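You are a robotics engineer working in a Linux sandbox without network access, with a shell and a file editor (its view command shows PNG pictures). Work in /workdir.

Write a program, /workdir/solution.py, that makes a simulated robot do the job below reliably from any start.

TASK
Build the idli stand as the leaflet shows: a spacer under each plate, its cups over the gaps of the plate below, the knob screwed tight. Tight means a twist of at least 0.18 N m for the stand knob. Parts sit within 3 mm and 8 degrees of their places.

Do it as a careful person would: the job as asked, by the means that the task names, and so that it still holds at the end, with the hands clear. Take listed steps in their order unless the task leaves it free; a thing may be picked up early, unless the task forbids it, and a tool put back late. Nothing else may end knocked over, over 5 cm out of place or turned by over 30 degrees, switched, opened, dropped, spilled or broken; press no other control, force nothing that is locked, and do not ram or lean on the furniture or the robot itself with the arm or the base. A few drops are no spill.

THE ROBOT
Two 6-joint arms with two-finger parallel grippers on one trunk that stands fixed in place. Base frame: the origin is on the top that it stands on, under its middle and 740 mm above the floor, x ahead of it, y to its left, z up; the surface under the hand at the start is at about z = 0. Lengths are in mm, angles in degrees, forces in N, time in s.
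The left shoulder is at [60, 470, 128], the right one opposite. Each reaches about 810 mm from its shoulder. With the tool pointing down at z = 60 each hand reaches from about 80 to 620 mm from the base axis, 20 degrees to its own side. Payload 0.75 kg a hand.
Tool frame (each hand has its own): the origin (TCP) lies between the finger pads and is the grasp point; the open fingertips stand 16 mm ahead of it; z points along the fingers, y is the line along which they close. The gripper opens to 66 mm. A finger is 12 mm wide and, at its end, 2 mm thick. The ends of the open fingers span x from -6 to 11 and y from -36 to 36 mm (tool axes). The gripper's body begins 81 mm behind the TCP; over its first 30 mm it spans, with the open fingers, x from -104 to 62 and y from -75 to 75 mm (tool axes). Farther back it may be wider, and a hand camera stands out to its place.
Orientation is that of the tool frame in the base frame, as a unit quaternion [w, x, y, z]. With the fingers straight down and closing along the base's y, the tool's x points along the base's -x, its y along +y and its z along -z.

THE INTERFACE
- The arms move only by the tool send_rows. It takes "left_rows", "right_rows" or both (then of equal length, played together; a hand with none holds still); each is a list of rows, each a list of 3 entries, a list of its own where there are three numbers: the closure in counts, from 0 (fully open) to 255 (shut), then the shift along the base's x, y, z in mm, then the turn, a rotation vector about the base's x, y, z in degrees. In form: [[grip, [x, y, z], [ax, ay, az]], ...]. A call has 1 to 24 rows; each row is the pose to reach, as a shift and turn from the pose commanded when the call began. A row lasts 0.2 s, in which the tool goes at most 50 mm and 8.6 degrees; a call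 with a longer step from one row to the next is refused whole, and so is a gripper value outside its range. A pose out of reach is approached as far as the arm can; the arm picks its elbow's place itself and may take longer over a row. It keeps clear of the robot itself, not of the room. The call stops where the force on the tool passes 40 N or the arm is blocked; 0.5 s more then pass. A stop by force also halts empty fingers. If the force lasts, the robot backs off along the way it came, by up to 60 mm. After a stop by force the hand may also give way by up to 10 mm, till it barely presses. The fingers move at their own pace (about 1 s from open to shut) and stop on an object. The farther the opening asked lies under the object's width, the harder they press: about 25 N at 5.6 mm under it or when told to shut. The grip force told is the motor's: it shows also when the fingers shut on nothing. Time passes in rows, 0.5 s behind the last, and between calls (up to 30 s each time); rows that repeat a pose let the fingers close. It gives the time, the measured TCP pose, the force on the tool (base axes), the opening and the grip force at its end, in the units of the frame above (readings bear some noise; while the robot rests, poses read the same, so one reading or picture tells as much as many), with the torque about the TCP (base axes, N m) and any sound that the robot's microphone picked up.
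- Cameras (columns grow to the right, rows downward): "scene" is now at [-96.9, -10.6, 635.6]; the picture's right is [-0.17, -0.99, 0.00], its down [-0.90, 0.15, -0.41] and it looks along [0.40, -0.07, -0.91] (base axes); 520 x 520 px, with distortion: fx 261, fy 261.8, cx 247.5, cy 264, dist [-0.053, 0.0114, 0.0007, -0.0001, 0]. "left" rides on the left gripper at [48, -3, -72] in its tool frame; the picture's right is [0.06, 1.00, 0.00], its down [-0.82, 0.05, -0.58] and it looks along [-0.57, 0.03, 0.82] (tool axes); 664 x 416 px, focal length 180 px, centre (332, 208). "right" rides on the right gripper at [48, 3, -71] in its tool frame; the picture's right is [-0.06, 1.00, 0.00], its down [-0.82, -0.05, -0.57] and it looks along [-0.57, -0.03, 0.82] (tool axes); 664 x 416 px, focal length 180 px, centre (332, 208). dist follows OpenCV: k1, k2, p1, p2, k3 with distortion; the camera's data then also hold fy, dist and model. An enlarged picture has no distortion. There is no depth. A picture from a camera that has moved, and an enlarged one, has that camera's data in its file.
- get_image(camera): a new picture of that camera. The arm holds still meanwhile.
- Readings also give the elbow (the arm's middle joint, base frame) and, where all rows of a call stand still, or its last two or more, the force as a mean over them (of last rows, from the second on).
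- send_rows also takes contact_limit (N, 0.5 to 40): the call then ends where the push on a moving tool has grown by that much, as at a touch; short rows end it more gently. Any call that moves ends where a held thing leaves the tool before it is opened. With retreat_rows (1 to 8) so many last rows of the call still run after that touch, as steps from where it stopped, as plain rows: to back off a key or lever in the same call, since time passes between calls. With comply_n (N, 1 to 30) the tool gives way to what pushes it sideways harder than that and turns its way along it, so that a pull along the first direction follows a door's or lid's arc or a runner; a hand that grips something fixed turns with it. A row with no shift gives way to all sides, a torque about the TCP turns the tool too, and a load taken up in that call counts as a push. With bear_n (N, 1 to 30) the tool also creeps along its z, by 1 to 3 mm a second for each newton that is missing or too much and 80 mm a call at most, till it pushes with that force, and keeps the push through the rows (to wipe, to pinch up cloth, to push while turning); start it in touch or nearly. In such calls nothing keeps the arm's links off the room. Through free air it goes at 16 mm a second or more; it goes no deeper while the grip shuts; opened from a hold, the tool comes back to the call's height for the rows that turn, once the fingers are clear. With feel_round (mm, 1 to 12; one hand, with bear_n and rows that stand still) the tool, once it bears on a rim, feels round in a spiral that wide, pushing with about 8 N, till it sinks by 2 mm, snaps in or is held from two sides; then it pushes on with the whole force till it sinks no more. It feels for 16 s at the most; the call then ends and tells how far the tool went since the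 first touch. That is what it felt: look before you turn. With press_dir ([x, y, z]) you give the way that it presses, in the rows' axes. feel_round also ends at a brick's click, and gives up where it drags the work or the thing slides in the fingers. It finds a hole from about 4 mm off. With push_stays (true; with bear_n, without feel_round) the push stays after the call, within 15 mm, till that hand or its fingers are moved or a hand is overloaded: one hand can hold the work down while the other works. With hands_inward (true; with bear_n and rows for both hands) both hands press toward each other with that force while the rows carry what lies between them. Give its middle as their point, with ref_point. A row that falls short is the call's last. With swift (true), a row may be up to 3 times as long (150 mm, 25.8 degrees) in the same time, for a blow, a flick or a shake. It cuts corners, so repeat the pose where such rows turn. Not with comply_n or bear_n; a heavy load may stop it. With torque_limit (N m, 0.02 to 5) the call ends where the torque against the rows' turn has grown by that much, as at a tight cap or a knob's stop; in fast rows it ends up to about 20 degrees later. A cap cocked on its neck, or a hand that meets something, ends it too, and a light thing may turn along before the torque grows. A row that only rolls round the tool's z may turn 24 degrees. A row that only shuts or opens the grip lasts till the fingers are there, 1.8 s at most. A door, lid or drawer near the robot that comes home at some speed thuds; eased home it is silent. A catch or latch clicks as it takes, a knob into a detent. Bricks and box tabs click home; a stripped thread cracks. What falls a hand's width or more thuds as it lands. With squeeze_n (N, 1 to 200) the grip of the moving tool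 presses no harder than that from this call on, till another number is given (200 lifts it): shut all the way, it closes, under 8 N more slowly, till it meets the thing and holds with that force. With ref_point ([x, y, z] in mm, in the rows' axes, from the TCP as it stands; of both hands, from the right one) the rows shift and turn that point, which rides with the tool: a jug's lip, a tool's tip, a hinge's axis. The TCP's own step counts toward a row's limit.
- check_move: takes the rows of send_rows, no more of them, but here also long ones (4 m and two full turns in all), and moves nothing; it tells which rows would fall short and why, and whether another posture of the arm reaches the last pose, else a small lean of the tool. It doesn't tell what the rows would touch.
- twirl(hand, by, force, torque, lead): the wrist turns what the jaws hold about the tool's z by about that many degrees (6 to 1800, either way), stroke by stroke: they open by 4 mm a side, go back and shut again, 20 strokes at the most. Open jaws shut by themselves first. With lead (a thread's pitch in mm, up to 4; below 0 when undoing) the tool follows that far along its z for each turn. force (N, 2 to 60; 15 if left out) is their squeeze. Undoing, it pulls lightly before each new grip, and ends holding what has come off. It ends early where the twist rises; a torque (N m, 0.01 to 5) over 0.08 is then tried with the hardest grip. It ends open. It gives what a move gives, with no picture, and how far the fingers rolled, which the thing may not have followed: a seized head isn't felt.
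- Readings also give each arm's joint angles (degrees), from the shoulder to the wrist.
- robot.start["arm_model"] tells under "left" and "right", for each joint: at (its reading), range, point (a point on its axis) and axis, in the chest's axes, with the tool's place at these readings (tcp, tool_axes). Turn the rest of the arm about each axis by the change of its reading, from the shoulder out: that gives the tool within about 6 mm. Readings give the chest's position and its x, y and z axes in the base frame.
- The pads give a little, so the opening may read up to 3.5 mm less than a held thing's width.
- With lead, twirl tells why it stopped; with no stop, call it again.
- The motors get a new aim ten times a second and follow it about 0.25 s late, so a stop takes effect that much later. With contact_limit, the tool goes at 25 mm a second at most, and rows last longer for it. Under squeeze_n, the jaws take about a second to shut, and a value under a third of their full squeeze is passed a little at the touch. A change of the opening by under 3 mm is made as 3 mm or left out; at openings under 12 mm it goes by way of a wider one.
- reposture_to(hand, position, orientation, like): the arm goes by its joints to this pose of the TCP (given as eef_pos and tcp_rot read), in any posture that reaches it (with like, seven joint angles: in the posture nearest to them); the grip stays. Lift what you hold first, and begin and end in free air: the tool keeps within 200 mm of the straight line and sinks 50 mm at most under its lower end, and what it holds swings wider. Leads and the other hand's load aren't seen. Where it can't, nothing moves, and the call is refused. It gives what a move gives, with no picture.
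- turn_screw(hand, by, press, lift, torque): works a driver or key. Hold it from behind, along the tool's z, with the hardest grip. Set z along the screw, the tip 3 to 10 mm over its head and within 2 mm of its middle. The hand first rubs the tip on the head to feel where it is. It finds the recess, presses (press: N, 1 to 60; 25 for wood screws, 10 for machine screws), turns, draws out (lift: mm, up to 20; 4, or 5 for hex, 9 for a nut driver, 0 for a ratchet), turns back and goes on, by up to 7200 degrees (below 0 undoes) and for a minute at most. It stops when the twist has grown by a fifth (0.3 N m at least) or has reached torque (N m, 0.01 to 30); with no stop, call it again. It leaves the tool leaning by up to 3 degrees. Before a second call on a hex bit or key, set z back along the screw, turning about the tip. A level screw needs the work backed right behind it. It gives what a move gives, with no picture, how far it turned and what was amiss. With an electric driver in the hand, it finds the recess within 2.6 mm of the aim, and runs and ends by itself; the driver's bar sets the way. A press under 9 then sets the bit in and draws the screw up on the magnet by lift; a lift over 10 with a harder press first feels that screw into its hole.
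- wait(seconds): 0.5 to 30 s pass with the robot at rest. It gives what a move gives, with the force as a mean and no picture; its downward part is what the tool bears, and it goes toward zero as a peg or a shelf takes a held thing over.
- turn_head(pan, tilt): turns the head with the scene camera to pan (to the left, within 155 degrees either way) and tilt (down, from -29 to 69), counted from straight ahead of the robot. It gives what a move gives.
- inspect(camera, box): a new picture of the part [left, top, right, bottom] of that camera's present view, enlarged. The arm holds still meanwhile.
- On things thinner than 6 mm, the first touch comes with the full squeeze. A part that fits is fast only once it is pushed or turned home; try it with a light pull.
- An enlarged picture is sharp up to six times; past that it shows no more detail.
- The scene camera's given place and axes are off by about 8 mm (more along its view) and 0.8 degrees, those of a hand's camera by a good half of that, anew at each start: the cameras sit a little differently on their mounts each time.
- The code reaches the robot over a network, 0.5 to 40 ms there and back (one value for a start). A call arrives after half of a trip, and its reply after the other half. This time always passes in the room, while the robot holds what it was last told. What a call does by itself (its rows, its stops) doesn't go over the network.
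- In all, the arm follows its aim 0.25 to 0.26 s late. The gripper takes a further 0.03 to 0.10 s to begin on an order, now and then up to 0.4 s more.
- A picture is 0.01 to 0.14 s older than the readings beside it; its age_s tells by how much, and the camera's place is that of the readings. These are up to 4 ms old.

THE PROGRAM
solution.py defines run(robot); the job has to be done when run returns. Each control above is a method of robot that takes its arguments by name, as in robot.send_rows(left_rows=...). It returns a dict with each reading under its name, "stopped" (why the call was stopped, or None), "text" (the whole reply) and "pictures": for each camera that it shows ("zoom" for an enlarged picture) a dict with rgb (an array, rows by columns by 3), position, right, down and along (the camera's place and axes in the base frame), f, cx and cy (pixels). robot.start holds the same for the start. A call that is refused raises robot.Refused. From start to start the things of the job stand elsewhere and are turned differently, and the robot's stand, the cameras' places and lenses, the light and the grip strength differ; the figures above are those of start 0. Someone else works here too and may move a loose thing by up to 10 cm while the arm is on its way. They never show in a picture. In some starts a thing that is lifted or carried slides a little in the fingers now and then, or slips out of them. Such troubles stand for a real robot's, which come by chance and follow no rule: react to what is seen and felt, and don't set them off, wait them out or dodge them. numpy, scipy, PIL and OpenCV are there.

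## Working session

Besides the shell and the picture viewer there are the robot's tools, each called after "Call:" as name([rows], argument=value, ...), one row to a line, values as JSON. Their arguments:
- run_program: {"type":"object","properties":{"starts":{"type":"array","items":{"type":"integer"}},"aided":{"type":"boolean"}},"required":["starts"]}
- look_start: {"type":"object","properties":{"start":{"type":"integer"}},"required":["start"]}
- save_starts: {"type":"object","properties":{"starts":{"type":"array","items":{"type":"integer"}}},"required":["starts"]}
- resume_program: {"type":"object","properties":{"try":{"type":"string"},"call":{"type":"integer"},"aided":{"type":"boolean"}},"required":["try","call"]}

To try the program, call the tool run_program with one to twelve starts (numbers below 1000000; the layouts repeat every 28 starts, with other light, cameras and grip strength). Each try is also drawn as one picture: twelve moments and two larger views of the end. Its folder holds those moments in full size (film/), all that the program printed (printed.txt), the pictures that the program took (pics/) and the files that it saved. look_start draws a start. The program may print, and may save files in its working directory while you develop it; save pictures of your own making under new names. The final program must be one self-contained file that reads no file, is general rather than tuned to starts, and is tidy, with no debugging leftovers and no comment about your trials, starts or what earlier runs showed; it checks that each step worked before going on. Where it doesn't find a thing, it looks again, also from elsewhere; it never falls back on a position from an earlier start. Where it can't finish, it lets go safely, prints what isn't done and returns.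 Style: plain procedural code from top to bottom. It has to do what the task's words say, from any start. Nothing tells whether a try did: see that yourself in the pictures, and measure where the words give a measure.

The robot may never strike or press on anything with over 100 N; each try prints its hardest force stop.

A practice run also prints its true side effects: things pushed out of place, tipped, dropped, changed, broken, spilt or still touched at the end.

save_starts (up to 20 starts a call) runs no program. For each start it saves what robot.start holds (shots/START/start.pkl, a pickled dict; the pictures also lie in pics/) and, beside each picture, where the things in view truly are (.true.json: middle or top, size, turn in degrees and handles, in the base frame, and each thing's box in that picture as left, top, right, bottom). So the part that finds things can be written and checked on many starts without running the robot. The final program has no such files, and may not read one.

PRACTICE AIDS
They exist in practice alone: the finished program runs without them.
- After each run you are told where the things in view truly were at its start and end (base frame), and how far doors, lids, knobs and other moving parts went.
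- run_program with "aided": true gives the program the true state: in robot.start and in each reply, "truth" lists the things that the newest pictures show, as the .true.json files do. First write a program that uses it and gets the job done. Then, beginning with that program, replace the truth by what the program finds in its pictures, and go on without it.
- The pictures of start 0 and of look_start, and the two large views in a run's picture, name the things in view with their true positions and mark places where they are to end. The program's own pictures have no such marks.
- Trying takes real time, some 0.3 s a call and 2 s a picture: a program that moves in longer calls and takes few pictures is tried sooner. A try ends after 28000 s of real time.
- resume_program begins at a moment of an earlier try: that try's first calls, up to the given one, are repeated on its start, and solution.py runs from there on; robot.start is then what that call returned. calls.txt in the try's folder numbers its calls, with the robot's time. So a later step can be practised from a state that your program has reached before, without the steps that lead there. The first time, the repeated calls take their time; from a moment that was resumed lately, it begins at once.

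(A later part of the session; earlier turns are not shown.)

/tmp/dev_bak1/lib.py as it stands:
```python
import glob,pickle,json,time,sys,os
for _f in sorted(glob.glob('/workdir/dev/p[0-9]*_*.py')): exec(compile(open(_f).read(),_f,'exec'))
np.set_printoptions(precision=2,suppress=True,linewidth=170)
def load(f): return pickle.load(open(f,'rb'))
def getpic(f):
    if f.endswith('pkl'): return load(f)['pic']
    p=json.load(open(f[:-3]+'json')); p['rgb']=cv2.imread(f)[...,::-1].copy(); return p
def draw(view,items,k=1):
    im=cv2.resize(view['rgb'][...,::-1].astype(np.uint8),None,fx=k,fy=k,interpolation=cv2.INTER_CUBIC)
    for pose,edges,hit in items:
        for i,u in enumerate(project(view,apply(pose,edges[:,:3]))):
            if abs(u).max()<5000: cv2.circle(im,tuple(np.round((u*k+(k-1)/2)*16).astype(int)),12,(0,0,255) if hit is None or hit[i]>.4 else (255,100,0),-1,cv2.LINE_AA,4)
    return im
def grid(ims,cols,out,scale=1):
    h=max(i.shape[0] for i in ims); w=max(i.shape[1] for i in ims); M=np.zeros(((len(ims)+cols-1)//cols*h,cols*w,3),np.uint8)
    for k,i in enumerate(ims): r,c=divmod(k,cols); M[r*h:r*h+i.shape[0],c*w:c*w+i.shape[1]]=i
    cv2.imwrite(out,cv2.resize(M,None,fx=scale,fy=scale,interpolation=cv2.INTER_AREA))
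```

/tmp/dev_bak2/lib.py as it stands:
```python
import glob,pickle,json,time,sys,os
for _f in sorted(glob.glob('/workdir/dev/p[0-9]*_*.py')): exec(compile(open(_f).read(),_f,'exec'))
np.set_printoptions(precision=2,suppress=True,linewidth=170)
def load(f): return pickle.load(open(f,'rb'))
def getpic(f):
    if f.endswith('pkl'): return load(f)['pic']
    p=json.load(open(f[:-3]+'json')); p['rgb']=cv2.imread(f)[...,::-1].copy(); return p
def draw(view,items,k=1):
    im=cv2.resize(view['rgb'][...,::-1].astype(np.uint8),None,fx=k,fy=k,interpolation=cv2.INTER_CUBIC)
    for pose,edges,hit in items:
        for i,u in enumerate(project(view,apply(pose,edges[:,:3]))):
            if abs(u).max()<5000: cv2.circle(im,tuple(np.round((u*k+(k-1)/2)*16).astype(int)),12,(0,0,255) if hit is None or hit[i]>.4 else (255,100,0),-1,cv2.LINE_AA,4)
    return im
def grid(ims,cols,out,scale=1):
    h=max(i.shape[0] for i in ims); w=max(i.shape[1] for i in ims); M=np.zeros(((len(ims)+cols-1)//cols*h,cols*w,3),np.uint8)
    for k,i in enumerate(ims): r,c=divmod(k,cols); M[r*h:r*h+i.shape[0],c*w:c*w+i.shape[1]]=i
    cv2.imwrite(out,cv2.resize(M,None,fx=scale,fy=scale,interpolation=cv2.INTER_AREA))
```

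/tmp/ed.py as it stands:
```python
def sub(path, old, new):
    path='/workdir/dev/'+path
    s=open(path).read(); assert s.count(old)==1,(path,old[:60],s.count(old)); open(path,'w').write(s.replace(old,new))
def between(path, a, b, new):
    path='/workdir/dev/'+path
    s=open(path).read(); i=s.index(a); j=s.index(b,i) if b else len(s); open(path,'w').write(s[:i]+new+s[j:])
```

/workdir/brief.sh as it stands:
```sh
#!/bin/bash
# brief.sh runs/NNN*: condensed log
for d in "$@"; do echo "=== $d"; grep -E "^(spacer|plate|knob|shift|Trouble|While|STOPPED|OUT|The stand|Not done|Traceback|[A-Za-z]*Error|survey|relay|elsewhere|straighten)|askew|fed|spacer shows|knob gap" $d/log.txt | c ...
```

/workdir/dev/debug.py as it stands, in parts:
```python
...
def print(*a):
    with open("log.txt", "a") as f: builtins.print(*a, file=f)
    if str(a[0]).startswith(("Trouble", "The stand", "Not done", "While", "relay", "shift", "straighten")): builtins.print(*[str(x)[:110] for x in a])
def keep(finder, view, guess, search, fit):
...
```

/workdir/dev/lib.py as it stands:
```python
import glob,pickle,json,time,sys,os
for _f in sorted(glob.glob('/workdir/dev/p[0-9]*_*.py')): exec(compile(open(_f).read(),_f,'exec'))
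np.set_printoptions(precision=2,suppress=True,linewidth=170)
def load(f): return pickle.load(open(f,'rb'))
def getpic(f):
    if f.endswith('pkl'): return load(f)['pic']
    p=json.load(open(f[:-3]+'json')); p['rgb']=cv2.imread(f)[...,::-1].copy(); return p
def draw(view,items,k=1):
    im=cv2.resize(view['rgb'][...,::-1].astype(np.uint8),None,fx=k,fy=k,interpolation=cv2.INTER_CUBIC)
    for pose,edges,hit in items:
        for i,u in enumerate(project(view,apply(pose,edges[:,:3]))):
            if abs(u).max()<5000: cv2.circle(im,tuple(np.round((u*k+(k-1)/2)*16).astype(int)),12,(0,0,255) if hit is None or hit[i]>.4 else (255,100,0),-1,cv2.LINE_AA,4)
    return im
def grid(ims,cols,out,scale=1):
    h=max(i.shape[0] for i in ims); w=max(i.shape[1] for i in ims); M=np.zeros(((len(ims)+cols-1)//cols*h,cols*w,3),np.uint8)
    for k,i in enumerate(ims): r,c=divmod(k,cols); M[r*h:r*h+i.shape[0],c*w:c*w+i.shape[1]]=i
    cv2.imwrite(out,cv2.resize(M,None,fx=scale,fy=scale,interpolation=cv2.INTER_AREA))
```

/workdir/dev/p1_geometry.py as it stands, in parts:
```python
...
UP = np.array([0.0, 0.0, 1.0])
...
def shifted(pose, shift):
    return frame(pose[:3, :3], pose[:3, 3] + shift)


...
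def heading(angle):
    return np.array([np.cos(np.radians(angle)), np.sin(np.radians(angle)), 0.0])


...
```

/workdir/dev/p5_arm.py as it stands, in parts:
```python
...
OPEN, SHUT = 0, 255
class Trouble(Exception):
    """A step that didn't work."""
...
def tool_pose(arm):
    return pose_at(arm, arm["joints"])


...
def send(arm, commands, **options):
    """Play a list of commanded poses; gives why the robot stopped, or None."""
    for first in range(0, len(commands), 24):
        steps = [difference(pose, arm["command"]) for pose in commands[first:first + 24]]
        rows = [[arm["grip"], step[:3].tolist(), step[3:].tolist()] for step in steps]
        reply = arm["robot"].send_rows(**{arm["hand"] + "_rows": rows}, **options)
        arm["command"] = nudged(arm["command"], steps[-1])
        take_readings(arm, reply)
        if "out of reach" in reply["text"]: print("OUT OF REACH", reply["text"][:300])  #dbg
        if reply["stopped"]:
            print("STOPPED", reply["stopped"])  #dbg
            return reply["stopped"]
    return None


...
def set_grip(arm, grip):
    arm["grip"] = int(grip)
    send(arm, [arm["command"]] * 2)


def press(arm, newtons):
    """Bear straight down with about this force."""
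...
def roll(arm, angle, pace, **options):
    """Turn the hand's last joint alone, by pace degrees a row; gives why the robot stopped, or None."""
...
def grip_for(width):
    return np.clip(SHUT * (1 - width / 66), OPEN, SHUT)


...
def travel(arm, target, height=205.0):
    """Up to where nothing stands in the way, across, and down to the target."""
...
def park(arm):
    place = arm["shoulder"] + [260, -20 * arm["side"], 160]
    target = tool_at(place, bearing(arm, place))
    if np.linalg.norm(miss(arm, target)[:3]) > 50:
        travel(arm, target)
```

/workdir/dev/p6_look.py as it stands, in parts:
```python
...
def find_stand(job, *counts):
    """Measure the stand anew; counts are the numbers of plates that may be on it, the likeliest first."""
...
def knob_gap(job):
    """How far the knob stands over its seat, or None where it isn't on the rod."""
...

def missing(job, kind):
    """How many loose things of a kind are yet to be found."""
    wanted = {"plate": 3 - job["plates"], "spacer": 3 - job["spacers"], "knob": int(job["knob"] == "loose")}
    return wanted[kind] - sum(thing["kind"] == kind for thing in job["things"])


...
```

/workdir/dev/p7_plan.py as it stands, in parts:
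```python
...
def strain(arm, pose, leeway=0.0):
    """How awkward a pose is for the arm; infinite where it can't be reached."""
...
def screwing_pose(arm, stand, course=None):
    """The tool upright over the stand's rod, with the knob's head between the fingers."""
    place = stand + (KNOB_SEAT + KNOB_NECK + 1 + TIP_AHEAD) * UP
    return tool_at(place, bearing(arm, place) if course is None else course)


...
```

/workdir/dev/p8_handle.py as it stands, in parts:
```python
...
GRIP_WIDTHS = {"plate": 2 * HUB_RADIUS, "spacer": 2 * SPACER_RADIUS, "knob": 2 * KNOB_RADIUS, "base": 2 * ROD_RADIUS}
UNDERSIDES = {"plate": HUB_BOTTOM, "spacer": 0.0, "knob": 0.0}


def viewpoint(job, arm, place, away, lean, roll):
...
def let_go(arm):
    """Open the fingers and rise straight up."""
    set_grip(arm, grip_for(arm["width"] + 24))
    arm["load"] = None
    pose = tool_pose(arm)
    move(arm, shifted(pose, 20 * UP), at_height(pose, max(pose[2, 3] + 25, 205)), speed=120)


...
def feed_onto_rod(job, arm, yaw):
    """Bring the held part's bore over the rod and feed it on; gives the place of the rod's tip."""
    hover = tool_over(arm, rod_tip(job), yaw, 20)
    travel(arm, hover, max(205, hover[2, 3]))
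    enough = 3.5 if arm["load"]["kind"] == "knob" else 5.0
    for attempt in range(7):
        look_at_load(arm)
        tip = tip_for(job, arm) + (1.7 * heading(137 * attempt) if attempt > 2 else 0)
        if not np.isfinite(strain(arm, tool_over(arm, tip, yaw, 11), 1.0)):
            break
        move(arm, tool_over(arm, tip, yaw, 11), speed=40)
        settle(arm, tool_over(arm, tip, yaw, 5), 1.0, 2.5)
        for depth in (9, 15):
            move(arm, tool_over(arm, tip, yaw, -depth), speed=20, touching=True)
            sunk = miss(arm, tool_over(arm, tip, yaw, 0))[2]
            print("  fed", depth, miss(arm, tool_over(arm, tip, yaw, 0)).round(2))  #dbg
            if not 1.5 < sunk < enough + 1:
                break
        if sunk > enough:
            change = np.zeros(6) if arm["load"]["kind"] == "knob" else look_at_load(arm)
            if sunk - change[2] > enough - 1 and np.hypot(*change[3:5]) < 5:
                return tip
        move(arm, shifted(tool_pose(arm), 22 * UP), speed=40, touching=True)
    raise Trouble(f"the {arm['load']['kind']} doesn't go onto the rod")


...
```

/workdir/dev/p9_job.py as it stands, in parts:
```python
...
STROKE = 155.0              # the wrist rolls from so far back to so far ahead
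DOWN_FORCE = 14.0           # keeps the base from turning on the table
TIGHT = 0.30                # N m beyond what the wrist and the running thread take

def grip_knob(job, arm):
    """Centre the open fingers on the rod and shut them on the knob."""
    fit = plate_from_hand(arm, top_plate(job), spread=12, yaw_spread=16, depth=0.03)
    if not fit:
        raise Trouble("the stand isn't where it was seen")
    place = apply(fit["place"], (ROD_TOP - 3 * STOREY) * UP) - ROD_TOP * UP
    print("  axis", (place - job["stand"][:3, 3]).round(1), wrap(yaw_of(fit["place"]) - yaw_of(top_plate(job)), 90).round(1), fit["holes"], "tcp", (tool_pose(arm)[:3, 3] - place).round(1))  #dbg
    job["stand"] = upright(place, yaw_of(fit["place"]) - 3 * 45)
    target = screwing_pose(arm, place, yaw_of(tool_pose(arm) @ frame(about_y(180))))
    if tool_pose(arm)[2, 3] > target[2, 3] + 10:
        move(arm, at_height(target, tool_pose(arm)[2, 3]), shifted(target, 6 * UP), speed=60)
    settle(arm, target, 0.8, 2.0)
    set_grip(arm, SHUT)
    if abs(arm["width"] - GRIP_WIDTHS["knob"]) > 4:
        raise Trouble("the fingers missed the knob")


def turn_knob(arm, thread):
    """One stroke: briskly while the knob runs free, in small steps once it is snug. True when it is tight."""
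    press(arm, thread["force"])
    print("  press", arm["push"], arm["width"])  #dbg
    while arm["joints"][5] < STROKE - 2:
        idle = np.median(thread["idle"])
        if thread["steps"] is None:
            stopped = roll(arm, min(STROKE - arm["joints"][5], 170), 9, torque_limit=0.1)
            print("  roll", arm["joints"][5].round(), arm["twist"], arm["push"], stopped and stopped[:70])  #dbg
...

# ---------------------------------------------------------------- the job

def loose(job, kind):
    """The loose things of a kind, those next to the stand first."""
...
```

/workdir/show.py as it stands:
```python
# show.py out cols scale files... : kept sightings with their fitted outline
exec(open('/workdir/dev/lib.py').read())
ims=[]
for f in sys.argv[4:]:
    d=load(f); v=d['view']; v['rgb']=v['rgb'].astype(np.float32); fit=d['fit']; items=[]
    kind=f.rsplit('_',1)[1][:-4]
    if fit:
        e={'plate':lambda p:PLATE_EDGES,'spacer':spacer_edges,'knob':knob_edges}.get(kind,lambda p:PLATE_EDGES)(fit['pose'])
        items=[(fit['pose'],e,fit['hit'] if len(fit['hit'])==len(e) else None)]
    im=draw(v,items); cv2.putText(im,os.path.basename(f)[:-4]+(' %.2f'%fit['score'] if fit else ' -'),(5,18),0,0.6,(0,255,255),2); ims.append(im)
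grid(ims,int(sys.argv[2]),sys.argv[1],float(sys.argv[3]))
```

Call:
run_program(starts=[30,32,34,35,36,37])

```text
start 30: the program ran to its end; ended at 619 s after 478 calls; force stops 0; side effects: none; picture: runs/022_start30/film.png
truly, at the start (base frame, mm): idli stand base middle [311.0, -41.0, 79.0], turned -94.0 degrees; spacer middle [337.0, 91.0, 8.0], turned 118.0 degrees; idli plate middle [289.0, 244.0, 13.0], turned 22.0 degrees; spacer middle [451.0, 44.0, 8.0], turned -27.0 degrees; idli plate middle [168.0, -260.0, 13.0], turned -103.0 degrees; spacer middle [463.0, -130.0, 8.0], turned -44.0 degrees; idli plate middle [443.0, -359.0, 13.0], turned 119.0 degrees; stand knob middle [435.0, 90.0, 17.0], turned 90.0 degrees; leaflet middle [648.0, 114.0, 133.0], turned -93.0 degrees
truly, at the end (base frame, mm): idli stand base middle [312.0, -46.0, 79.0], turned -92.0 degrees; spacer middle [312.0, -46.0, 120.0], turned 96.0 degrees; idli plate middle [311.0, -46.0, 99.0], turned -3.0 degrees; spacer middle [312.0, -46.0, 52.0], turned -27.0 degrees; idli plate middle [311.0, -46.0, 65.0], turned -138.0 degrees; idli plate middle [312.0, -47.0, 133.0], turned 131.0 degrees; stand knob middle [312.0, -46.0, 162.0], turned 72.0 degrees
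Trouble: the spacer isn't where it was seen
straighten 11.8 right 0 61 0.0
Trouble: the left arm was stopped: stopped in row 5 (left hand): the held thing left the tool; the commanded p
straighten -20.6 right 0 51 0.0
straighten 9.3 right 0 61 0.0
straighten 8.9 right 8 61 0.2
Trouble: the stand turns along with the knob
The stand is built and its knob is tight.

start 32: the program ran to its end; ended at 547 s after 390 calls; force stops 0; side effects: none; picture: runs/022_start32/film.png
truly, at the start (base frame, mm): idli stand base middle [166.0, -59.0, 79.0], turned -90.0 degrees; spacer middle [252.0, 312.0, 8.0], turned -165.0 degrees; idli plate middle [88.0, 263.0, 13.0], turned -30.0 degrees; spacer middle [330.0, 113.0, 8.0], turned -6.0 degrees; idli plate middle [54.0, -272.0, 13.0], turned -176.0 degrees; spacer middle [360.0, -40.0, 8.0], turned -121.0 degrees; idli plate middle [442.0, -317.0, 13.0], turned 170.0 degrees; stand knob middle [288.0, 53.0, 17.0], turned -167.0 degrees; leaflet middle [514.0, 159.0, 133.0], turned -90.0 degrees
truly, at the end (base frame, mm): idli stand base middle [198.0, -73.0, 79.0], turned -92.0 degrees; spacer middle [198.0, -73.0, 120.0], turned 129.0 degrees; idli plate middle [198.0, -72.0, 99.0], turned -7.0 degrees; spacer middle [198.0, -72.0, 86.0], turned -43.0 degrees; idli plate middle [198.0, -72.0, 65.0], turned -138.0 degrees; spacer middle [198.0, -73.0, 52.0], turned -84.0 degrees; idli plate middle [198.0, -73.0, 133.0], turned -142.0 degrees; stand knob middle [198.0, -73.0, 162.0], turned 146.0 degrees; leaflet middle [514.0, 159.0, 133.0], turned -90.0 degrees
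shift right -15 37 [ 28. -10.   0.] 1.3
straighten 11.9 right -8 63 0.4
straighten -19.9 right -8 43 0.5
Trouble: the spacer isn't where it was seen
straighten 8.9 right -8 53 0.4
The stand is built and its knob is tight.

start 34: the program ran to its end; ended at 568 s after 461 calls; force stops 0; side effects: none; picture: runs/022_start34/film.png
truly, at the start (base frame, mm): idli stand base middle [220.0, -33.0, 79.0], turned -89.0 degrees; spacer middle [296.0, 155.0, 8.0], turned 173.0 degrees; idli plate middle [138.0, 263.0, 13.0], turned 110.0 degrees; spacer middle [339.0, 233.0, 8.0], turned -142.0 degrees; idli plate middle [137.0, -256.0, 13.0], turned -125.0 degrees; spacer middle [448.0, -98.0, 8.0], turned -142.0 degrees; idli plate middle [395.0, -272.0, 13.0], turned 96.0 degrees; stand knob middle [362.0, 128.0, 17.0], turned -12.0 degrees; leaflet middle [564.0, 208.0, 133.0], turned -90.0 degrees
truly, at the end (base frame, mm): idli stand base middle [222.0, -31.0, 79.0], turned -89.0 degrees; spacer middle [222.0, -31.0, 52.0], turned 148.0 degrees; idli plate middle [222.0, -30.0, 133.0], turned 48.0 degrees; spacer middle [221.0, -31.0, 120.0], turned 165.0 degrees; idli plate middle [222.0, -31.0, 65.0], turned -135.0 degrees; idli plate middle [222.0, -31.0, 99.0], turned 180.0 degrees; stand knob middle [208.0, 33.0, 148.0], turned 70.0 degrees; leaflet middle [564.0, 208.0, 133.0], turned -90.0 degrees
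straighten 12.1 right 0 78 0.0
straighten -19.9 right 0 58 0.0
straighten 9.1 right 0 78 0.0
Trouble: the knob doesn't show on the stand
Trouble: no knob was found within reach
Trouble: no knob was found within reach
Trouble: no knob was found within reach
Trouble: no knob was found within reach
Trouble: no knob was found within reach
Trouble: no knob was found within reach
Trouble: no knob was found within reach
Not done: 3 of 3 spacers and 3 of 3 plates are on, and the knob is not on.

start 35: the program ran to its end; ended at 540 s after 393 calls; force stops 0; side effects: none; picture: runs/022_start35/film.png
truly, at the start (base frame, mm): idli stand base middle [369.0, 60.0, 79.0], turned -78.0 degrees; spacer middle [351.0, 284.0, 8.0], turned 156.0 degrees; idli plate middle [120.0, 189.0, 13.0], turned -133.0 degrees; spacer middle [354.0, 417.0, 8.0], turned 108.0 degrees; idli plate middle [226.0, -192.0, 13.0], turned -93.0 degrees; spacer middle [529.0, 50.0, 8.0], turned -2.0 degrees; idli plate middle [488.0, -164.0, 13.0], turned -15.0 degrees; stand knob middle [451.0, 259.0, 17.0], turned -171.0 degrees; leaflet middle [665.0, 265.0, 133.0], turned -89.0 degrees
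truly, at the end (base frame, mm): idli stand base middle [371.0, 60.0, 79.0], turned -78.0 degrees; spacer middle [371.0, 60.0, 86.0], turned 137.0 degrees; idli plate middle [371.0, 61.0, 99.0], turned -78.0 degrees; spacer middle [370.0, 60.0, 120.0], turned 62.0 degrees; idli plate middle [370.0, 60.0, 133.0], turned -121.0 degrees; idli plate middle [371.0, 60.0, 65.0], turned -32.0 degrees; stand knob middle [371.0, 60.0, 162.0], turned 147.0 degrees; leaflet middle [665.0, 265.0, 133.0], turned -89.0 degrees
straighten 12.1 left 0 -43 0.0
straighten -19.9 left 0 -63 0.0
straighten 9.3 left 8 -43 0.2
The stand is built and its knob is tight.

start 36: the program ran to its end; ended at 526 s after 374 calls; force stops 0; side effects: none; picture: runs/022_start36/film.png
truly, at the start (base frame, mm): idli stand base middle [185.0, 0.0, 79.0], turned -90.0 degrees; spacer middle [260.0, 269.0, 8.0], turned -107.0 degrees; idli plate middle [71.0, 222.0, 13.0], turned -170.0 degrees; spacer middle [355.0, 189.0, 8.0], turned -132.0 degrees; idli plate middle [127.0, -267.0, 13.0], turned -17.0 degrees; spacer middle [306.0, -43.0, 8.0], turned -176.0 degrees; idli plate middle [380.0, -223.0, 13.0], turned 46.0 degrees; stand knob middle [294.0, 207.0, 17.0], turned -177.0 degrees; leaflet middle [519.0, 194.0, 133.0], turned -90.0 degrees
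truly, at the end (base frame, mm): idli stand base middle [192.0, -72.0, 79.0], turned -89.0 degrees; spacer middle [191.0, -73.0, 120.0], turned -179.0 degrees; idli plate middle [191.0, -72.0, 133.0], turned -137.0 degrees; spacer middle [192.0, -73.0, 86.0], turned 154.0 degrees; idli plate middle [192.0, -73.0, 65.0], turned -43.0 degrees; spacer middle [191.0, -72.0, 52.0], turned -117.0 degrees; idli plate middle [191.0, -73.0, 99.0], turned 92.0 degrees; stand knob middle [192.0, -72.0, 162.0], turned 112.0 degrees; leaflet middle [519.0, 194.0, 133.0], turned -90.0 degrees
straighten 11.9 right 0 73 0.0
straighten -5.9 right 0 63 0.0
straighten -20.2 right 0 63 0.0
straighten 8.9 right 0 73 0.0
The stand is built and its knob is tight.

start 37: the program ran to its end; ended at 550 s after 392 calls; force stops 0; side effects: none; picture: runs/022_start37/film.png
truly, at the start (base frame, mm): idli stand base middle [191.0, 16.0, 79.0], turned -88.0 degrees; spacer middle [297.0, 284.0, 8.0], turned -133.0 degrees; idli plate middle [137.0, 271.0, 13.0], turned 32.0 degrees; spacer middle [314.0, 218.0, 8.0], turned 175.0 degrees; idli plate middle [110.0, -182.0, 13.0], turned -94.0 degrees; spacer middle [283.0, -165.0, 8.0], turned -41.0 degrees; idli plate middle [459.0, -228.0, 13.0], turned 78.0 degrees; stand knob middle [387.0, 243.0, 17.0], turned -22.0 degrees; leaflet middle [559.0, 200.0, 133.0], turned -90.0 degrees
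truly, at the end (base frame, mm): idli stand base middle [187.0, 15.0, 79.0], turned -88.0 degrees; spacer middle [188.0, 15.0, 120.0], turned -131.0 degrees; idli plate middle [188.0, 15.0, 99.0], turned 92.0 degrees; spacer middle [187.0, 16.0, 86.0], turned 91.0 degrees; idli plate middle [187.0, 15.0, 65.0], turned -133.0 degrees; spacer middle [187.0, 15.0, 52.0], turned 5.0 degrees; idli plate middle [187.0, 16.0, 133.0], turned 136.0 degrees; stand knob middle [187.0, 15.0, 162.0], turned -139.0 degrees; leaflet middle [559.0, 200.0, 133.0], turned -90.0 degrees
straighten 12.0 right -8 44 0.7
straighten 6.0 right -8 44 0.7
straighten -19.9 right 8 94 0.9
straighten 9.0 right 8 104 0.8
The stand is built and its knob is tight.
```

```bash
cd /workdir; sed -n '/^knob /,/knob gap/p' runs/022_start34/log.txt | head -30 | cut -c1-130; echo; sed -n '/^knob /,$p' runs/022_start30/log.txt | grep -v "k[0-9]*_\|CHECK" | cut -c1-110 | head -90; grep -B8 "left the tool" runs/022_start30/log.txt | cut -c1-200 | head -14; grep -A12 "^straighten 11.9" runs/022_start36/log.txt | cut -c1-100
```

```text
knob left 8 -47 -91 0.4 t 278.0 call 243
     k084_knob (0.48, None)
  saw knob [ 1.25  0.22 -0.2 ] 0.32
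     k085_knob (0.53, None)
  saw knob [ 1.28  0.1  -0.11] 1.5
     k086_knob (0.57, None)
  held knob 30.2 [ 0.49  0.65 -0.92 -0.77  0.08 -0.  ]
     k087_plate (0.49, 7)
  rod [ 0.07 -0.03  0.17] 0.08 7 0.49
  fed 9 [ 0.44 -0.77  3.43  0.7   0.27 -0.23]
  fed 15 [ 0.14 -0.86  3.64  1.03  0.28  0.  ]
  down [ 0.24 -0.67 -7.98  0.79  0.21  0.02]
     k088_plate (0.64, 8)
  stand [236.  -29.1 132.1] 47.1 0.07 8 0.64
     k089_knob None
  knob gap -2.0 0.11

knob left 15 -75 -64 1.4 t 302.5 call 297
  saw knob [ 1.12 -1.48 -4.17] 0.82
  saw knob [ 0.52 -1.36 -2.16] 0.55
  held knob 30.4 [ 0.68  0.14 -0.05 -0.58 -0.12 -0.01]
  rod [ 0.95 -0.03  0.27] 0.13 8 0.51
  fed 9 [ 0.42 -0.01  7.36  0.04  0.07 -0.03]
  down [ 0.53 -0.13 -4.18  0.59  0.26 -0.11]
  stand [302.3 -29.4 132. ] 40.7 0.06 11 0.67
  knob gap 6.0 0.46
  axis [-0.5  0.5 -0.2] 0.0 9 tcp [  5.2   1.4 182.6]
  press 15.3 30.8
  roll 15.0 0.1 15.5 None
  roll 155.0 0.06 13.3 None
  stroke done 404.9 None
  axis [ 0.  -0.1  0.1] 0.1 8 tcp [ -0.3   0.6 145.9]
  press 11.4 30.4
  roll 15.0 0.05 9.1 None
  roll 155.0 0.02 10.7 None
  stroke done 429.4 None
  axis [-0.1 -0.8  0.1] -0.0 8 tcp [ -0.3   0.2 144.6]
  press 16.1 30.4
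  roll 15.0 0.07 15.9 None
  roll 155.0 0.07 15.2 None
  stroke done 451.2 None
  axis [ 0.3 -0.   0. ] 0.0 8 tcp [ -1.5  -0.7 145.8]
  press 12.0 30.4
  roll 15.0 0.05 13.7 None
  roll 155.0 0.03 12.5 None
  stroke done 472.8 None
  axis [-0.2  0.2 -0. ] -0.0 8 tcp [ -0.8   0.7 147.3]
  press 16.1 30.4
  roll 16.0 0.08 14.5 None
  roll 155.0 0.09 14.1 None
  stroke done 494.8 None
  axis [ 0.1 -0.2 -0.1] -0.1 7 tcp [ -0.4  -0.6 144.7]
  press 13.0 30.4
  roll 15.0 0.08 13.6 None
  roll 155.0 0.09 13.3 None
  stroke done 515.4 None
  axis [-0.1  0.7  0.2] 0.0 9 tcp [  0.4   1.7 148.3]
  press 13.9 30.0
  roll 16.0 0.1 12.6 None
  roll 154.0 0.0 1.5 stopped in row 17 (right hand): the torque grew by the amount asked; t
  stroke done 538.0 None
  axis [-0.5 -1.4 -0.5] -0.4 7 tcp [  1.5  -2.1 143.7]
  press 14.7 30.4
  step -152.0 0.22 14.2 0.07
  step -149.0 0.25 16.7 0.07
  step -146.0 0.26 15.8 0.07
  step -142.0 0.31 16.4 0.07
  step -140.0 0.36 13.7 0.07
  step -136.0 0.28 13.5 0.07
  step -134.0 0.34 12.7 0.07
  step -130.0 0.28 12.5 0.07
  step -127.0 0.3 10.5 0.07
  step -124.0 0.26 11.4 0.07
  step -122.0 0.26 19.9 0.07
  step -119.0 0.3 17.1 0.07
  step -116.0 0.3 18.6 0.07
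  step -113.0 0.29 19.6 0.07
  step -110.0 0.29 16.4 0.07
  step -107.0 0.19 16.4 0.07
  step -104.0 0.23 15.8 0.07
  step -101.0 0.32 15.9 0.07
  step -98.0 0.37 16.3 0.07
  step -95.0 0.32 14.7 0.07
  step -92.0 0.13 18.6 0.07
  step -89.0 0.16 17.3 0.07
  step -86.0 0.14 15.0 0.07
  step -83.0 0.18 15.2 0.07
  step -80.0 0.18 15.8 0.07
  step -77.0 0.19 15.5 0.07
  step -74.0 0.21 11.9 0.07
  step -72.0 0.2 11.9 0.07
  step -69.0 0.24 11.8 0.07
  step -66.0 0.19 13.8 0.07
Trouble: the stand turns along with the knob
  stand [301.3 -34.8 131.5] 36.2 0.07 12 0.72
  knob gap -2.0 0.53
survey [] [[558.0, 343.0], [538.0, -80.0]]
  axis [-0.6  0.4  0.1] 0.1 10 tcp [  4.2   4.5 179.1]
  press 13.2 30.4
  roll -153.0 -0.15 -3.3 stopped in row 2 (right hand): the torque grew by the amount asked; th
  step -152.0 0.29 8.9 0.07
  step -149.0 0.35 9.5 0.07
  step -146.0 0.39 9.6 0.07
  stroke done 608.2 None
  stand [300.8 -34.6 132.1] 40.7 0.08 11 0.71
  knob gap -2.5 0.52
The stand is built and its knob is tight.
     k058_plate (0.61, 10)
  saw plate [-0.19  0.05  0.03] 0.25
     k059_plate (0.54, 8)
  saw plate [ 0.18 -0.3  -0.06] 0.14
     k060_plate (0.39, 6)
  held plate 20.1 [0.23 0.77 0.21 0.2  0.35 0.86]
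     k061_plate (0.7, 11)
  stand [301.2 -28.5  64.1] 40.9 0.03 11 0.7
STOPPED stopped in row 5 (left hand): the held thing left the tool; the commanded pose is now the measured one
Trouble: the left arm was stopped: stopped in row 5 (left hand): the held thing left the tool; the commanded pose is now the measured one
straighten 11.9 right 0 73 0.0
     k040_plate (0.63, 9)
  saw plate [0.09 0.04 0.3 ] 0.02
     k041_plate (0.58, 9)
  saw plate [-0.29  0.12 -0.2 ] 0.24
     k042_plate (0.77, 12)
  stand [179.  -73.7  64.1] 39.2 0.05 12 0.77
  askew -5.9
     k043_spacer None
  spacer shows 0.49 0.07
CHECKPOINT c112 call 112
straighten -5.9 right 0 63 0.0
     k044_plate (0.63, 9)
```

View /workdir/runs/022_start34/film.png

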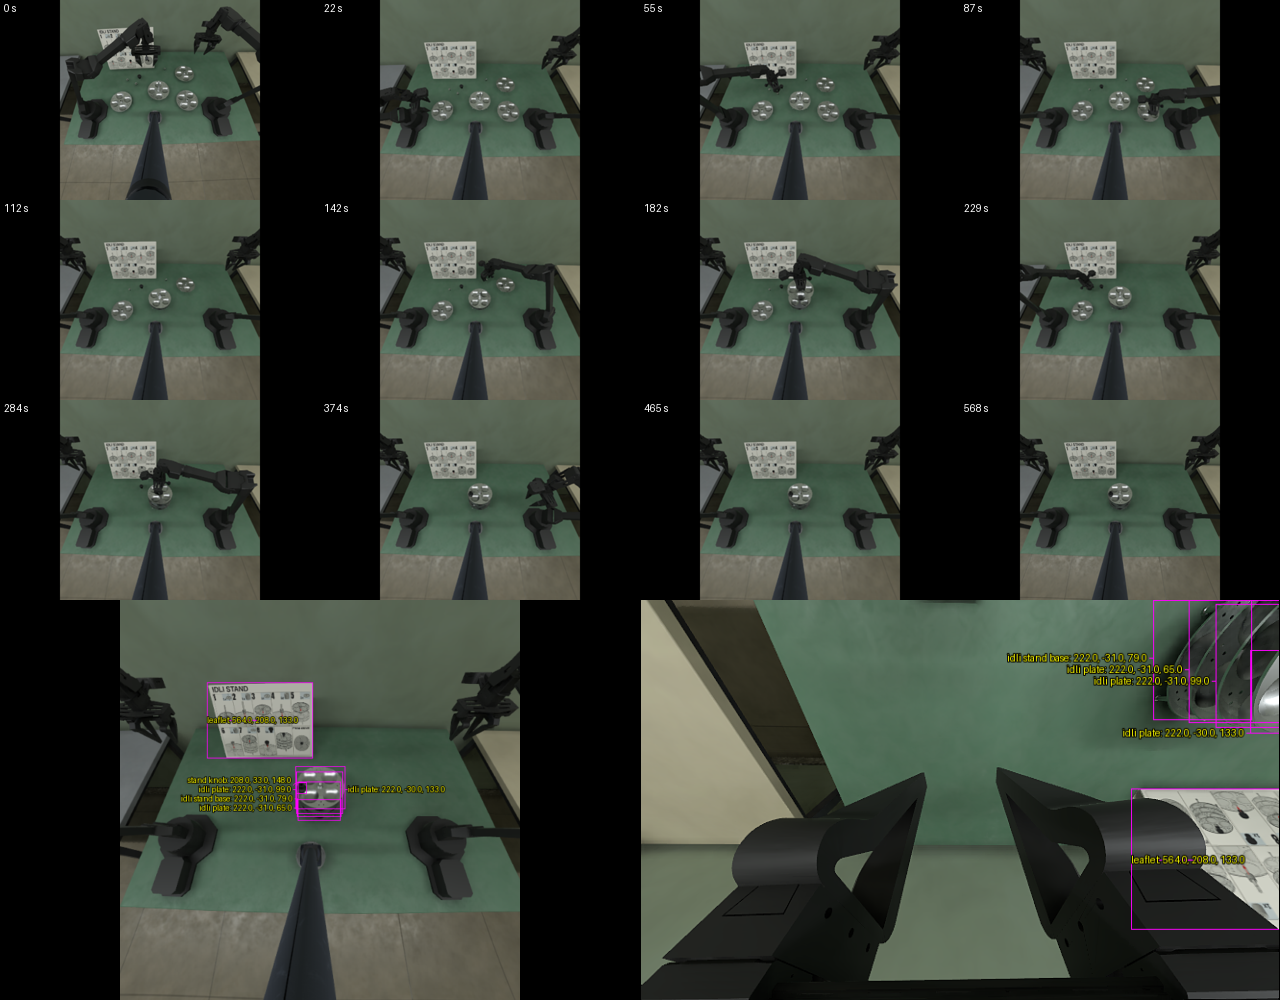

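```bash
cd /workdir; for d in runs/02[0-2]_*; do f=$d/log.txt; [ -f $f ] || f=$d/printed.txt; echo -n "$d "; sed -n '/^knob [lr]/,/knob gap/p' $f | grep -E "^knob|held|fed|down" | head -6 | tr -s ' ' | cut -c1-34 | tr '\n' '|'; echo; done; python3 show.py /tmp/a.png 3 0.8 runs/022_start34/k085_knob.pkl runs/022_start34/k086_knob.pkl runs/022_start34/k087_plate.pkl runs/022_start34/k089_knob.pkl;  python3 - <<'EOF'
import re
L=open('/workdir/runs/022_start34/calls.txt').read().split('\n')
for l in L[255:266]: print(l[:200])
EOF
```

```text
runs/020_start0 knob left 15 -96 -85 1.4 t 219.1 c| held knob 30.2 [ 0.52 -0.65 0.62 | fed [-0.02 -0.03 -2.33 0.41 0.11 | held knob 30.2 [-0.02 0.04 -0.15 | down [-0. -0.12 -4.62 0.38 0.14 -|
runs/020_start1 knob left 0 -18 -69 0.6 t 205.1 ca| held knob 30.2 [ 0.51 0.75 -0.68 | fed [-0.17 0.37 -0.7 0.22 -0.08 -| held knob 30.2 [ 0.17 -0.46 -0.18| down [-0.23 0.37 -2.99 0.22 -0.01|
runs/020_start2 
runs/020_start3 knob left 30 -132 -86 5.8 t 233.3 | held knob 30.3 [ 0.27 -0.83 0.77 | fed [ 0.09 1.5 -3.84 0.54 0.12 0.| held knob 30.3 [ 0.5 -0.15 -0.15 | down [-0.08 1.39 -2.52 0.29 0.25 |
runs/020_start4 
runs/020_start5 knob left 30 -68 -66 3.2 t 346.1 c| held knob 30.2 [ 1.72 -1.16 3.08 | fed [-0.2 0.9 -1.77 0.25 0.35 -0.| held knob 30.2 [-0.15 0.33 0.4 -0| down [-0.01 0.57 -4.53 0.61 0.47 |
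runs/021_start10 knob left 30 -55 -95 3.4 t 212.8 c| held knob 30.2 [-0.67 -0.39 0.72 | fed 9 [ 0.81 1.38 7.61 0.71 -0.08| held knob 30.2 [-0.09 0.32 0.23 -| down [ 0.36 0.97 -3.91 0.6 -0.42 |
runs/021_start11 knob right 22 92 69 2.9 t 188.6 ca| held knob 30.2 [ 1.24 0. 0.85 0.5| fed 9 [ 0.16 0.31 6.86 -0.21 -0.0| held knob 30.2 [-0.01 0.1 0.01 0.| down [ 0.11 0.45 -4.63 -0.61 0.05|
runs/021_start13 knob left 15 -39 -57 0.7 t 271.6 c| held knob 30.1 [ 0.98 -0.36 0.76 | fed 9 [0.02 0.62 6.64 0.43 0.13 0| held knob 30.1 [ 0.14 -0.06 -0.24| down [ 0.31 0.85 -4.34 0.36 0.32 |
runs/021_start2 knob left 15 -77 -65 1.4 t 196.4 c| held knob 30.4 [-0.38 -0.48 0.24 | fed 9 [-0.2 0.1 6.03 0.4 0.09 -0.| held knob 30.4 [-0.04 0.06 -0.64 | down [-0.12 -0.12 -4.74 0.95 0.21|knob right 8 34 59 0.3 t 437.4 cal|
runs/021_start28 knob left 15 -98 -86 1.4 t 215.5 c| held knob 30.2 [ 0.71 0.82 -0.8 -| fed 9 [ 0.14 0.36 5.55 0.25 0.12 | held knob 30.2 [ 0.01 -0.02 -0.22| down [ 0.08 0.3 -4.32 0.43 0.12 -|
runs/021_start29 knob left 0 12 -69 0.9 t 218.2 cal| held knob 30.2 [ 0.35 -0.79 0.35 | fed 9 [-0.62 -0.46 7.76 -0.19 -0.| held knob 30.2 [-0.2 0.35 -0.13 0| down [ 0.07 -0.63 -3.56 -0.02 0.0|
runs/021_start33 knob left 30 -69 -67 3.1 t 209.7 c| held knob 30.2 [-0.05 -0.38 -0.76| fed 9 [-0.8 2.05 4.84 0.6 0.07 -0| held knob 30.2 [ 0.07 -0.38 -0.21| down [-1.58 0.67 -2.81 0.79 -0.23|
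runs/021_start4 
runs/021_start6 knob left 8 -49 -92 0.4 t 239.7 ca| held knob 30.4 [ 0.32 -0.51 -0.05| fed 9 [-0.17 -0.06 8.72 -0.01 -0.| held knob 30.4 [-0.08 -0.08 0.03 | down [-0.4 -0.28 -2.7 0.51 -0.13 |
runs/021_start7 knob left 8 -31 -55 0.2 t 203.9 ca| held knob 30.1 [ 0.11 0.36 -0.27 | fed 9 [ 0.35 -0.71 5.81 0.48 0.29| held knob 30.1 [-2.02 1.94 -1.85 | down [ 1.51 -0.68 -3.72 0.04 0.49|
runs/021_start8 knob left 8 -49 -106 0.6 t 215.1 c| held knob 30.4 [ 0.65 -0.6 -0.01 | fed 9 [ 0. 0.48 7.87 0.1 0.01 -0.| held knob 30.4 [-0.15 -0.31 -0.18| down [ 0.04 0.16 -3.53 0.63 -0.03|
runs/021_start9 knob left 8 -35 -104 0.6 t 216.9 c| held knob 30.2 [-0.15 -1.49 0.87 | fed 9 [ 0.93 0.68 7.49 0.23 -0.08| held knob 30.2 [ 1.7 5.66 3.47 0.| down [-0.43 -1.18 -7.55 0.52 0.22|
runs/022_start30 knob left 15 -75 -64 1.4 t 302.5 c| held knob 30.4 [ 0.68 0.14 -0.05 | fed 9 [ 0.42 -0.01 7.36 0.04 0.07| down [ 0.53 -0.13 -4.18 0.59 0.26|
runs/022_start32 knob left 30 -72 -97 3.4 t 285.1 c| held knob 30.4 [-0.46 -0.51 1.35 | fed 9 [0.41 0.72 7.26 0.41 0.12 0| down [ 0.41 0.72 -4.24 0.41 0.12 |
runs/022_start34 knob left 8 -47 -91 0.4 t 278.0 ca| held knob 30.2 [ 0.49 0.65 -0.92 | fed 9 [ 0.44 -0.77 3.43 0.7 0.27 | fed 15 [ 0.14 -0.86 3.64 1.03 0.2| down [ 0.24 -0.67 -7.98 0.79 0.21|
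runs/022_start35 knob left 8 -29 -53 0.2 t 328.7 ca| held knob 30.4 [ 0.12 1.32 -0.92 | fed 9 [-0.02 -0.04 6.76 0.3 0.27 | down [ 0.1 -0.12 -4.36 0.58 0.51 |
runs/022_start36 knob left 15 -50 -98 1.6 t 300.1 c| held knob 30.1 [ 0.25 -0.48 0.31 | fed 9 [-0. 0.7 7.33 0.07 -0.24 -0| down [-0.02 0.5 -4.1 0.33 -0.16 -|
runs/022_start37 knob left 8 -34 -113 0.6 t 275.6 c| held knob 30.2 [ 0.58 -0.34 -0.54| fed 9 [-0.53 0.68 4.5 0.55 0.2 0.| fed 15 [ 0.63 1.61 8.96 0.84 -0.0| down [ 0.64 1.7 -2.52 0.35 0.07 0|
256 312.7 s inspect
257 313.9 s send_rows
258 314.8 s send_rows
259 315.7 s send_rows
260 317.4 s send_rows
261 318.9 s send_rows
262 319.9 s send_rows
263 321.4 s send_rows
264 322.5 s send_rows
265 327.2 s send_rows
266 327.2 s inspect
```

View /tmp/a.png

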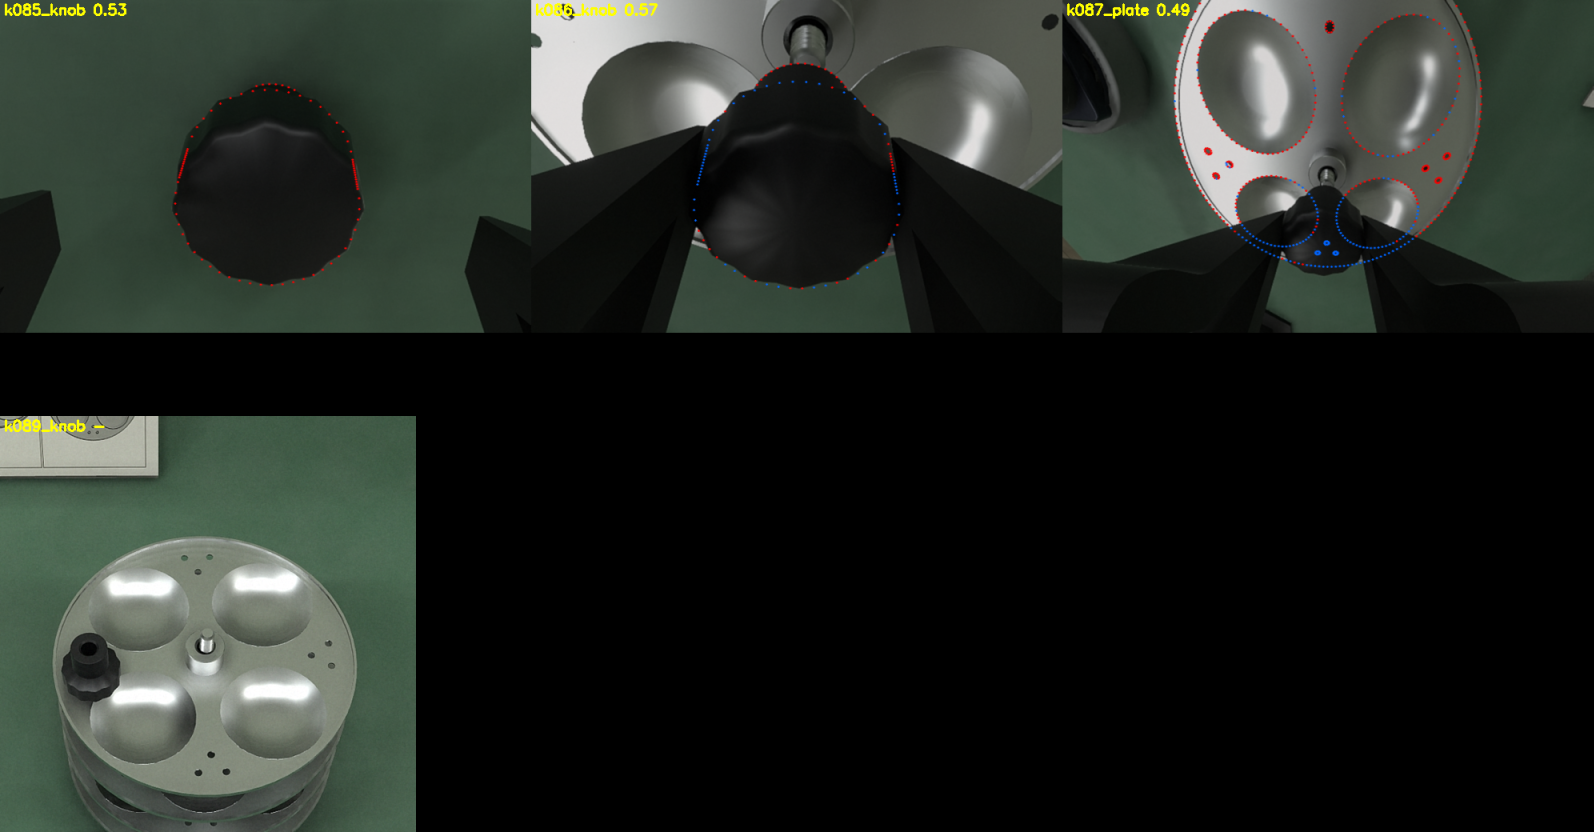

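```bash
cd /workdir; for d in runs/02[0-2]_*; do f=$d/log.txt; [ -f $f ] || f=$d/printed.txt; echo -n "${d#runs/0} "; grep -E "^  step" $f | awk '{printf "%d/%d ", ($3-$5)*100+0.5, $4+0.5} END {print "idle", $5}' | cut -c1-150; done; grep -h "gripper_force\|grip force" runs/022_start30/*.txt | head -3; head -c 1500 runs/022_start30/calls.txt | tail -c 300
```

```text
20_start0 13/17 12/14 18/16 23/15 26/15 21/16 19/13 23/15 29/14 idle 0.06
20_start1 12/7 16/14 17/13 20/12 25/13 28/12 idle 0.06
20_start2 idle 
20_start3 16/11 20/9 25/9 19/9 27/10 23/9 24/10 27/10 32/9 idle 0.05
20_start4 idle 
20_start5 17/7 15/10 24/15 19/14 22/12 27/15 37/16 idle 0.05
21_start10 11/13 18/13 21/13 25/13 27/13 34/15 idle 0.07
21_start11 17/16 18/13 21/14 24/14 29/14 29/15 34/13 idle 0.06
21_start13 10/15 6/12 14/12 10/11 21/15 21/15 21/16 30/15 27/14 32/12 idle 0.07
21_start2 idle 
21_start28 17/15 22/14 25/15 25/12 27/14 28/14 31/14 idle 0.06
21_start29 11/12 12/13 15/12 21/12 20/11 22/11 23/12 28/10 36/14 idle 0.06
21_start33 9/15 9/14 11/15 13/14 13/15 20/13 23/15 18/13 23/11 28/15 35/20 idle 0.05
21_start4 idle 
21_start6 8/14 13/13 15/13 19/12 17/12 25/12 27/13 26/11 24/11 26/11 31/19 idle 0.07
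21_start7 12/14 23/13 22/14 23/14 27/15 28/13 34/15 idle 0.06
21_start8 9/12 9/13 9/15 15/15 15/16 21/12 25/13 28/12 24/13 31/13 idle 0.06
21_start9 12/11 16/10 19/15 19/13 23/13 25/13 29/15 28/13 25/13 25/12 32/22 idle 0.06
22_start30 15/14 18/17 19/16 24/16 29/14 21/14 27/13 21/13 23/11 19/11 19/20 23/17 23/19 22/20 22/16 12/16 16/16 25/16 30/16 25/15 6/19 9/17 7/15 11/15 11/16 12/
22_start32 14/11 16/13 17/14 20/14 25/14 29/14 40/14 idle 0.05
22_start34 idle 
22_start35 17/13 20/12 26/14 26/14 31/11 idle 0.06
22_start36 14/14 19/14 20/14 19/13 31/13 23/14 27/13 37/14 idle 0.06
22_start37 9/13 13/14 18/10 14/10 22/11 19/11 27/14 30/9 27/13 30/10 36/16 idle 0.06
s inspect
67 65.0 s inspect
68 65.2 s inspect
69 65.4 s inspect
70 70.5 s send_rows
71 70.6 s inspect
72 71.8 s send_rows
73 71.8 s inspect
74 73.1 s send_rows
75 74.0 s send_rows
76 75.0 s send_rows
77 75.9 s send_rows
78 76.8 s send_rows
79 78.5 s send_rows
80 80.1 s send_rows
81 83.2 s send_rows
```

```bash
cd /workdir; python3 - <<'EOF'
exec(open('/tmp/ed.py').read())
between('p9_job.py','DOWN_FORCE = 14.0','\n\ndef grip_knob','''DOWN_FORCES = (15, 20, 10, 24)      # too little lets the stand turn on the table, too much lets the fingers slip
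TIGHT, TIGHT_ENOUGH = 0.27, 0.22    # N m beyond what the wrist and the running thread take
''')
between('p9_job.py','def turn_knob(arm, thread)','\n\n# ---------------------------------------------------------------- the job','''def spin_knob(arm, idle_twists):
    """One brisk stroke, which notes the twist of the running thread; True where the knob got snug."""
    while arm["joints"][5] < STROKE - 2:
        stopped = roll(arm, min(STROKE - arm["joints"][5], 170), 9, torque_limit=0.1)
        print("  roll", arm["joints"][5].round(), arm["twist"], arm["push"], stopped and stopped[:70])  #dbg
        if stopped or arm["twist"] > np.median(idle_twists) + 0.08:
            return True
        idle_twists.append(arm["twist"])
    return False


def tighten_knob(arm, idle):
    """Turn in small steps till the knob is tight or the twist stops growing; gives the twist reached."""
    twists, levels = [0.0, 0.0], [0.0]
    while levels[-1] < TIGHT and (len(levels) < 8 or max(levels[-4:]) > max(levels[:-4]) + 0.015):
        roll(arm, 3, 3)
        twists.append(arm["twist"] - idle)
        levels.append(np.mean(twists[-3:]))
        print("  step", arm["joints"][5].round(), arm["twist"], arm["push"], round(idle, 2))  #dbg
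    print("  twist", round(max(levels), 3), len(levels) - 1)  #dbg
    return max(levels)


def screw_knob(job):
    arm = min(job["arms"], key=lambda arm: strain(arm, screwing_pose(arm, job["stand"][:3, 3]), 1.5))
    over = shifted(screwing_pose(arm, job["stand"][:3, 3]), 35 * UP)
    if not np.isfinite(strain(arm, over, 1.5)):
        raise Trouble("neither hand reaches the knob from straight above")
    snug, idle_twists, twists = knob_is_down(job), [0.06], []
    arm["grip"] = OPEN
    travel(arm, over, over[2, 3])
    for _ in range(20):
        roll(arm, (-30 if snug else -STROKE) - arm["joints"][5], 22)
        grip_knob(job, arm)
        press(arm, DOWN_FORCES[len(twists)])
        print("  press", arm["push"], arm["width"], arm["time"])  #dbg
        if snug:
            twist = tighten_knob(arm, np.median(idle_twists))
            snug = twist > 0.08
            twists += [twist] * snug
        else:
            snug = spin_knob(arm, idle_twists)
        press(arm, 3)
        set_grip(arm, grip_for(54))
        if max(twists, default=0) > TIGHT or len(twists) == len(DOWN_FORCES):
            break
    let_go(arm)
    park(arm)
    find_stand(job, 3)
    if max(twists, default=0) < TIGHT_ENOUGH or not knob_is_down(job):
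        raise Trouble("the knob isn't tight on its seat")
    job["knob"] = "tight"
''')
sub('p9_job.py','twists += [twist] * snug','if snug:\n                twists.append(twist)')
sub('p6_look.py','def missing(job, kind)','''def knob_is_down(job):
    gap = knob_gap(job)
    return gap is not None and gap < 1


def missing(job, kind)''')
sub('p8_handle.py','''    enough = 3.5 if arm["load"]["kind"] == "knob" else 5.0
''','')
sub('p8_handle.py','if not 1.5 < sunk < enough + 1:','if not 1.5 < sunk < FED + 1:')
sub('p8_handle.py','if sunk > enough:','if sunk > FED:')
sub('p8_handle.py','> enough - 1 and','> FED - 1 and')
sub('p8_handle.py','"knob": 0.0}\n','"knob": 0.0}\nFED = 5.3                   # a part that sinks so far below the rod\'s tip is on the rod\n')
sub('p8_handle.py','(1.7 * heading(137 * attempt) if attempt > 2 else 0)','(1.5 * heading(137 * attempt) if attempt > 1 else 0)')
sub('p5_arm.py','print("STOPPED", reply["stopped"])','print("STOPPED", reply["stopped"][:70], tool_pose(arm)[:3, 3].round(), arm["load"] and arm["load"]["kind"])')
EOF
sed -i 's/|askew|fed/|askew|  twist|fed/' brief.sh; sed -i 's/"straighten"))/"straighten", "STOPPED"))/' dev/debug.py; python3 build.py
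```

```text
1661 lines
```

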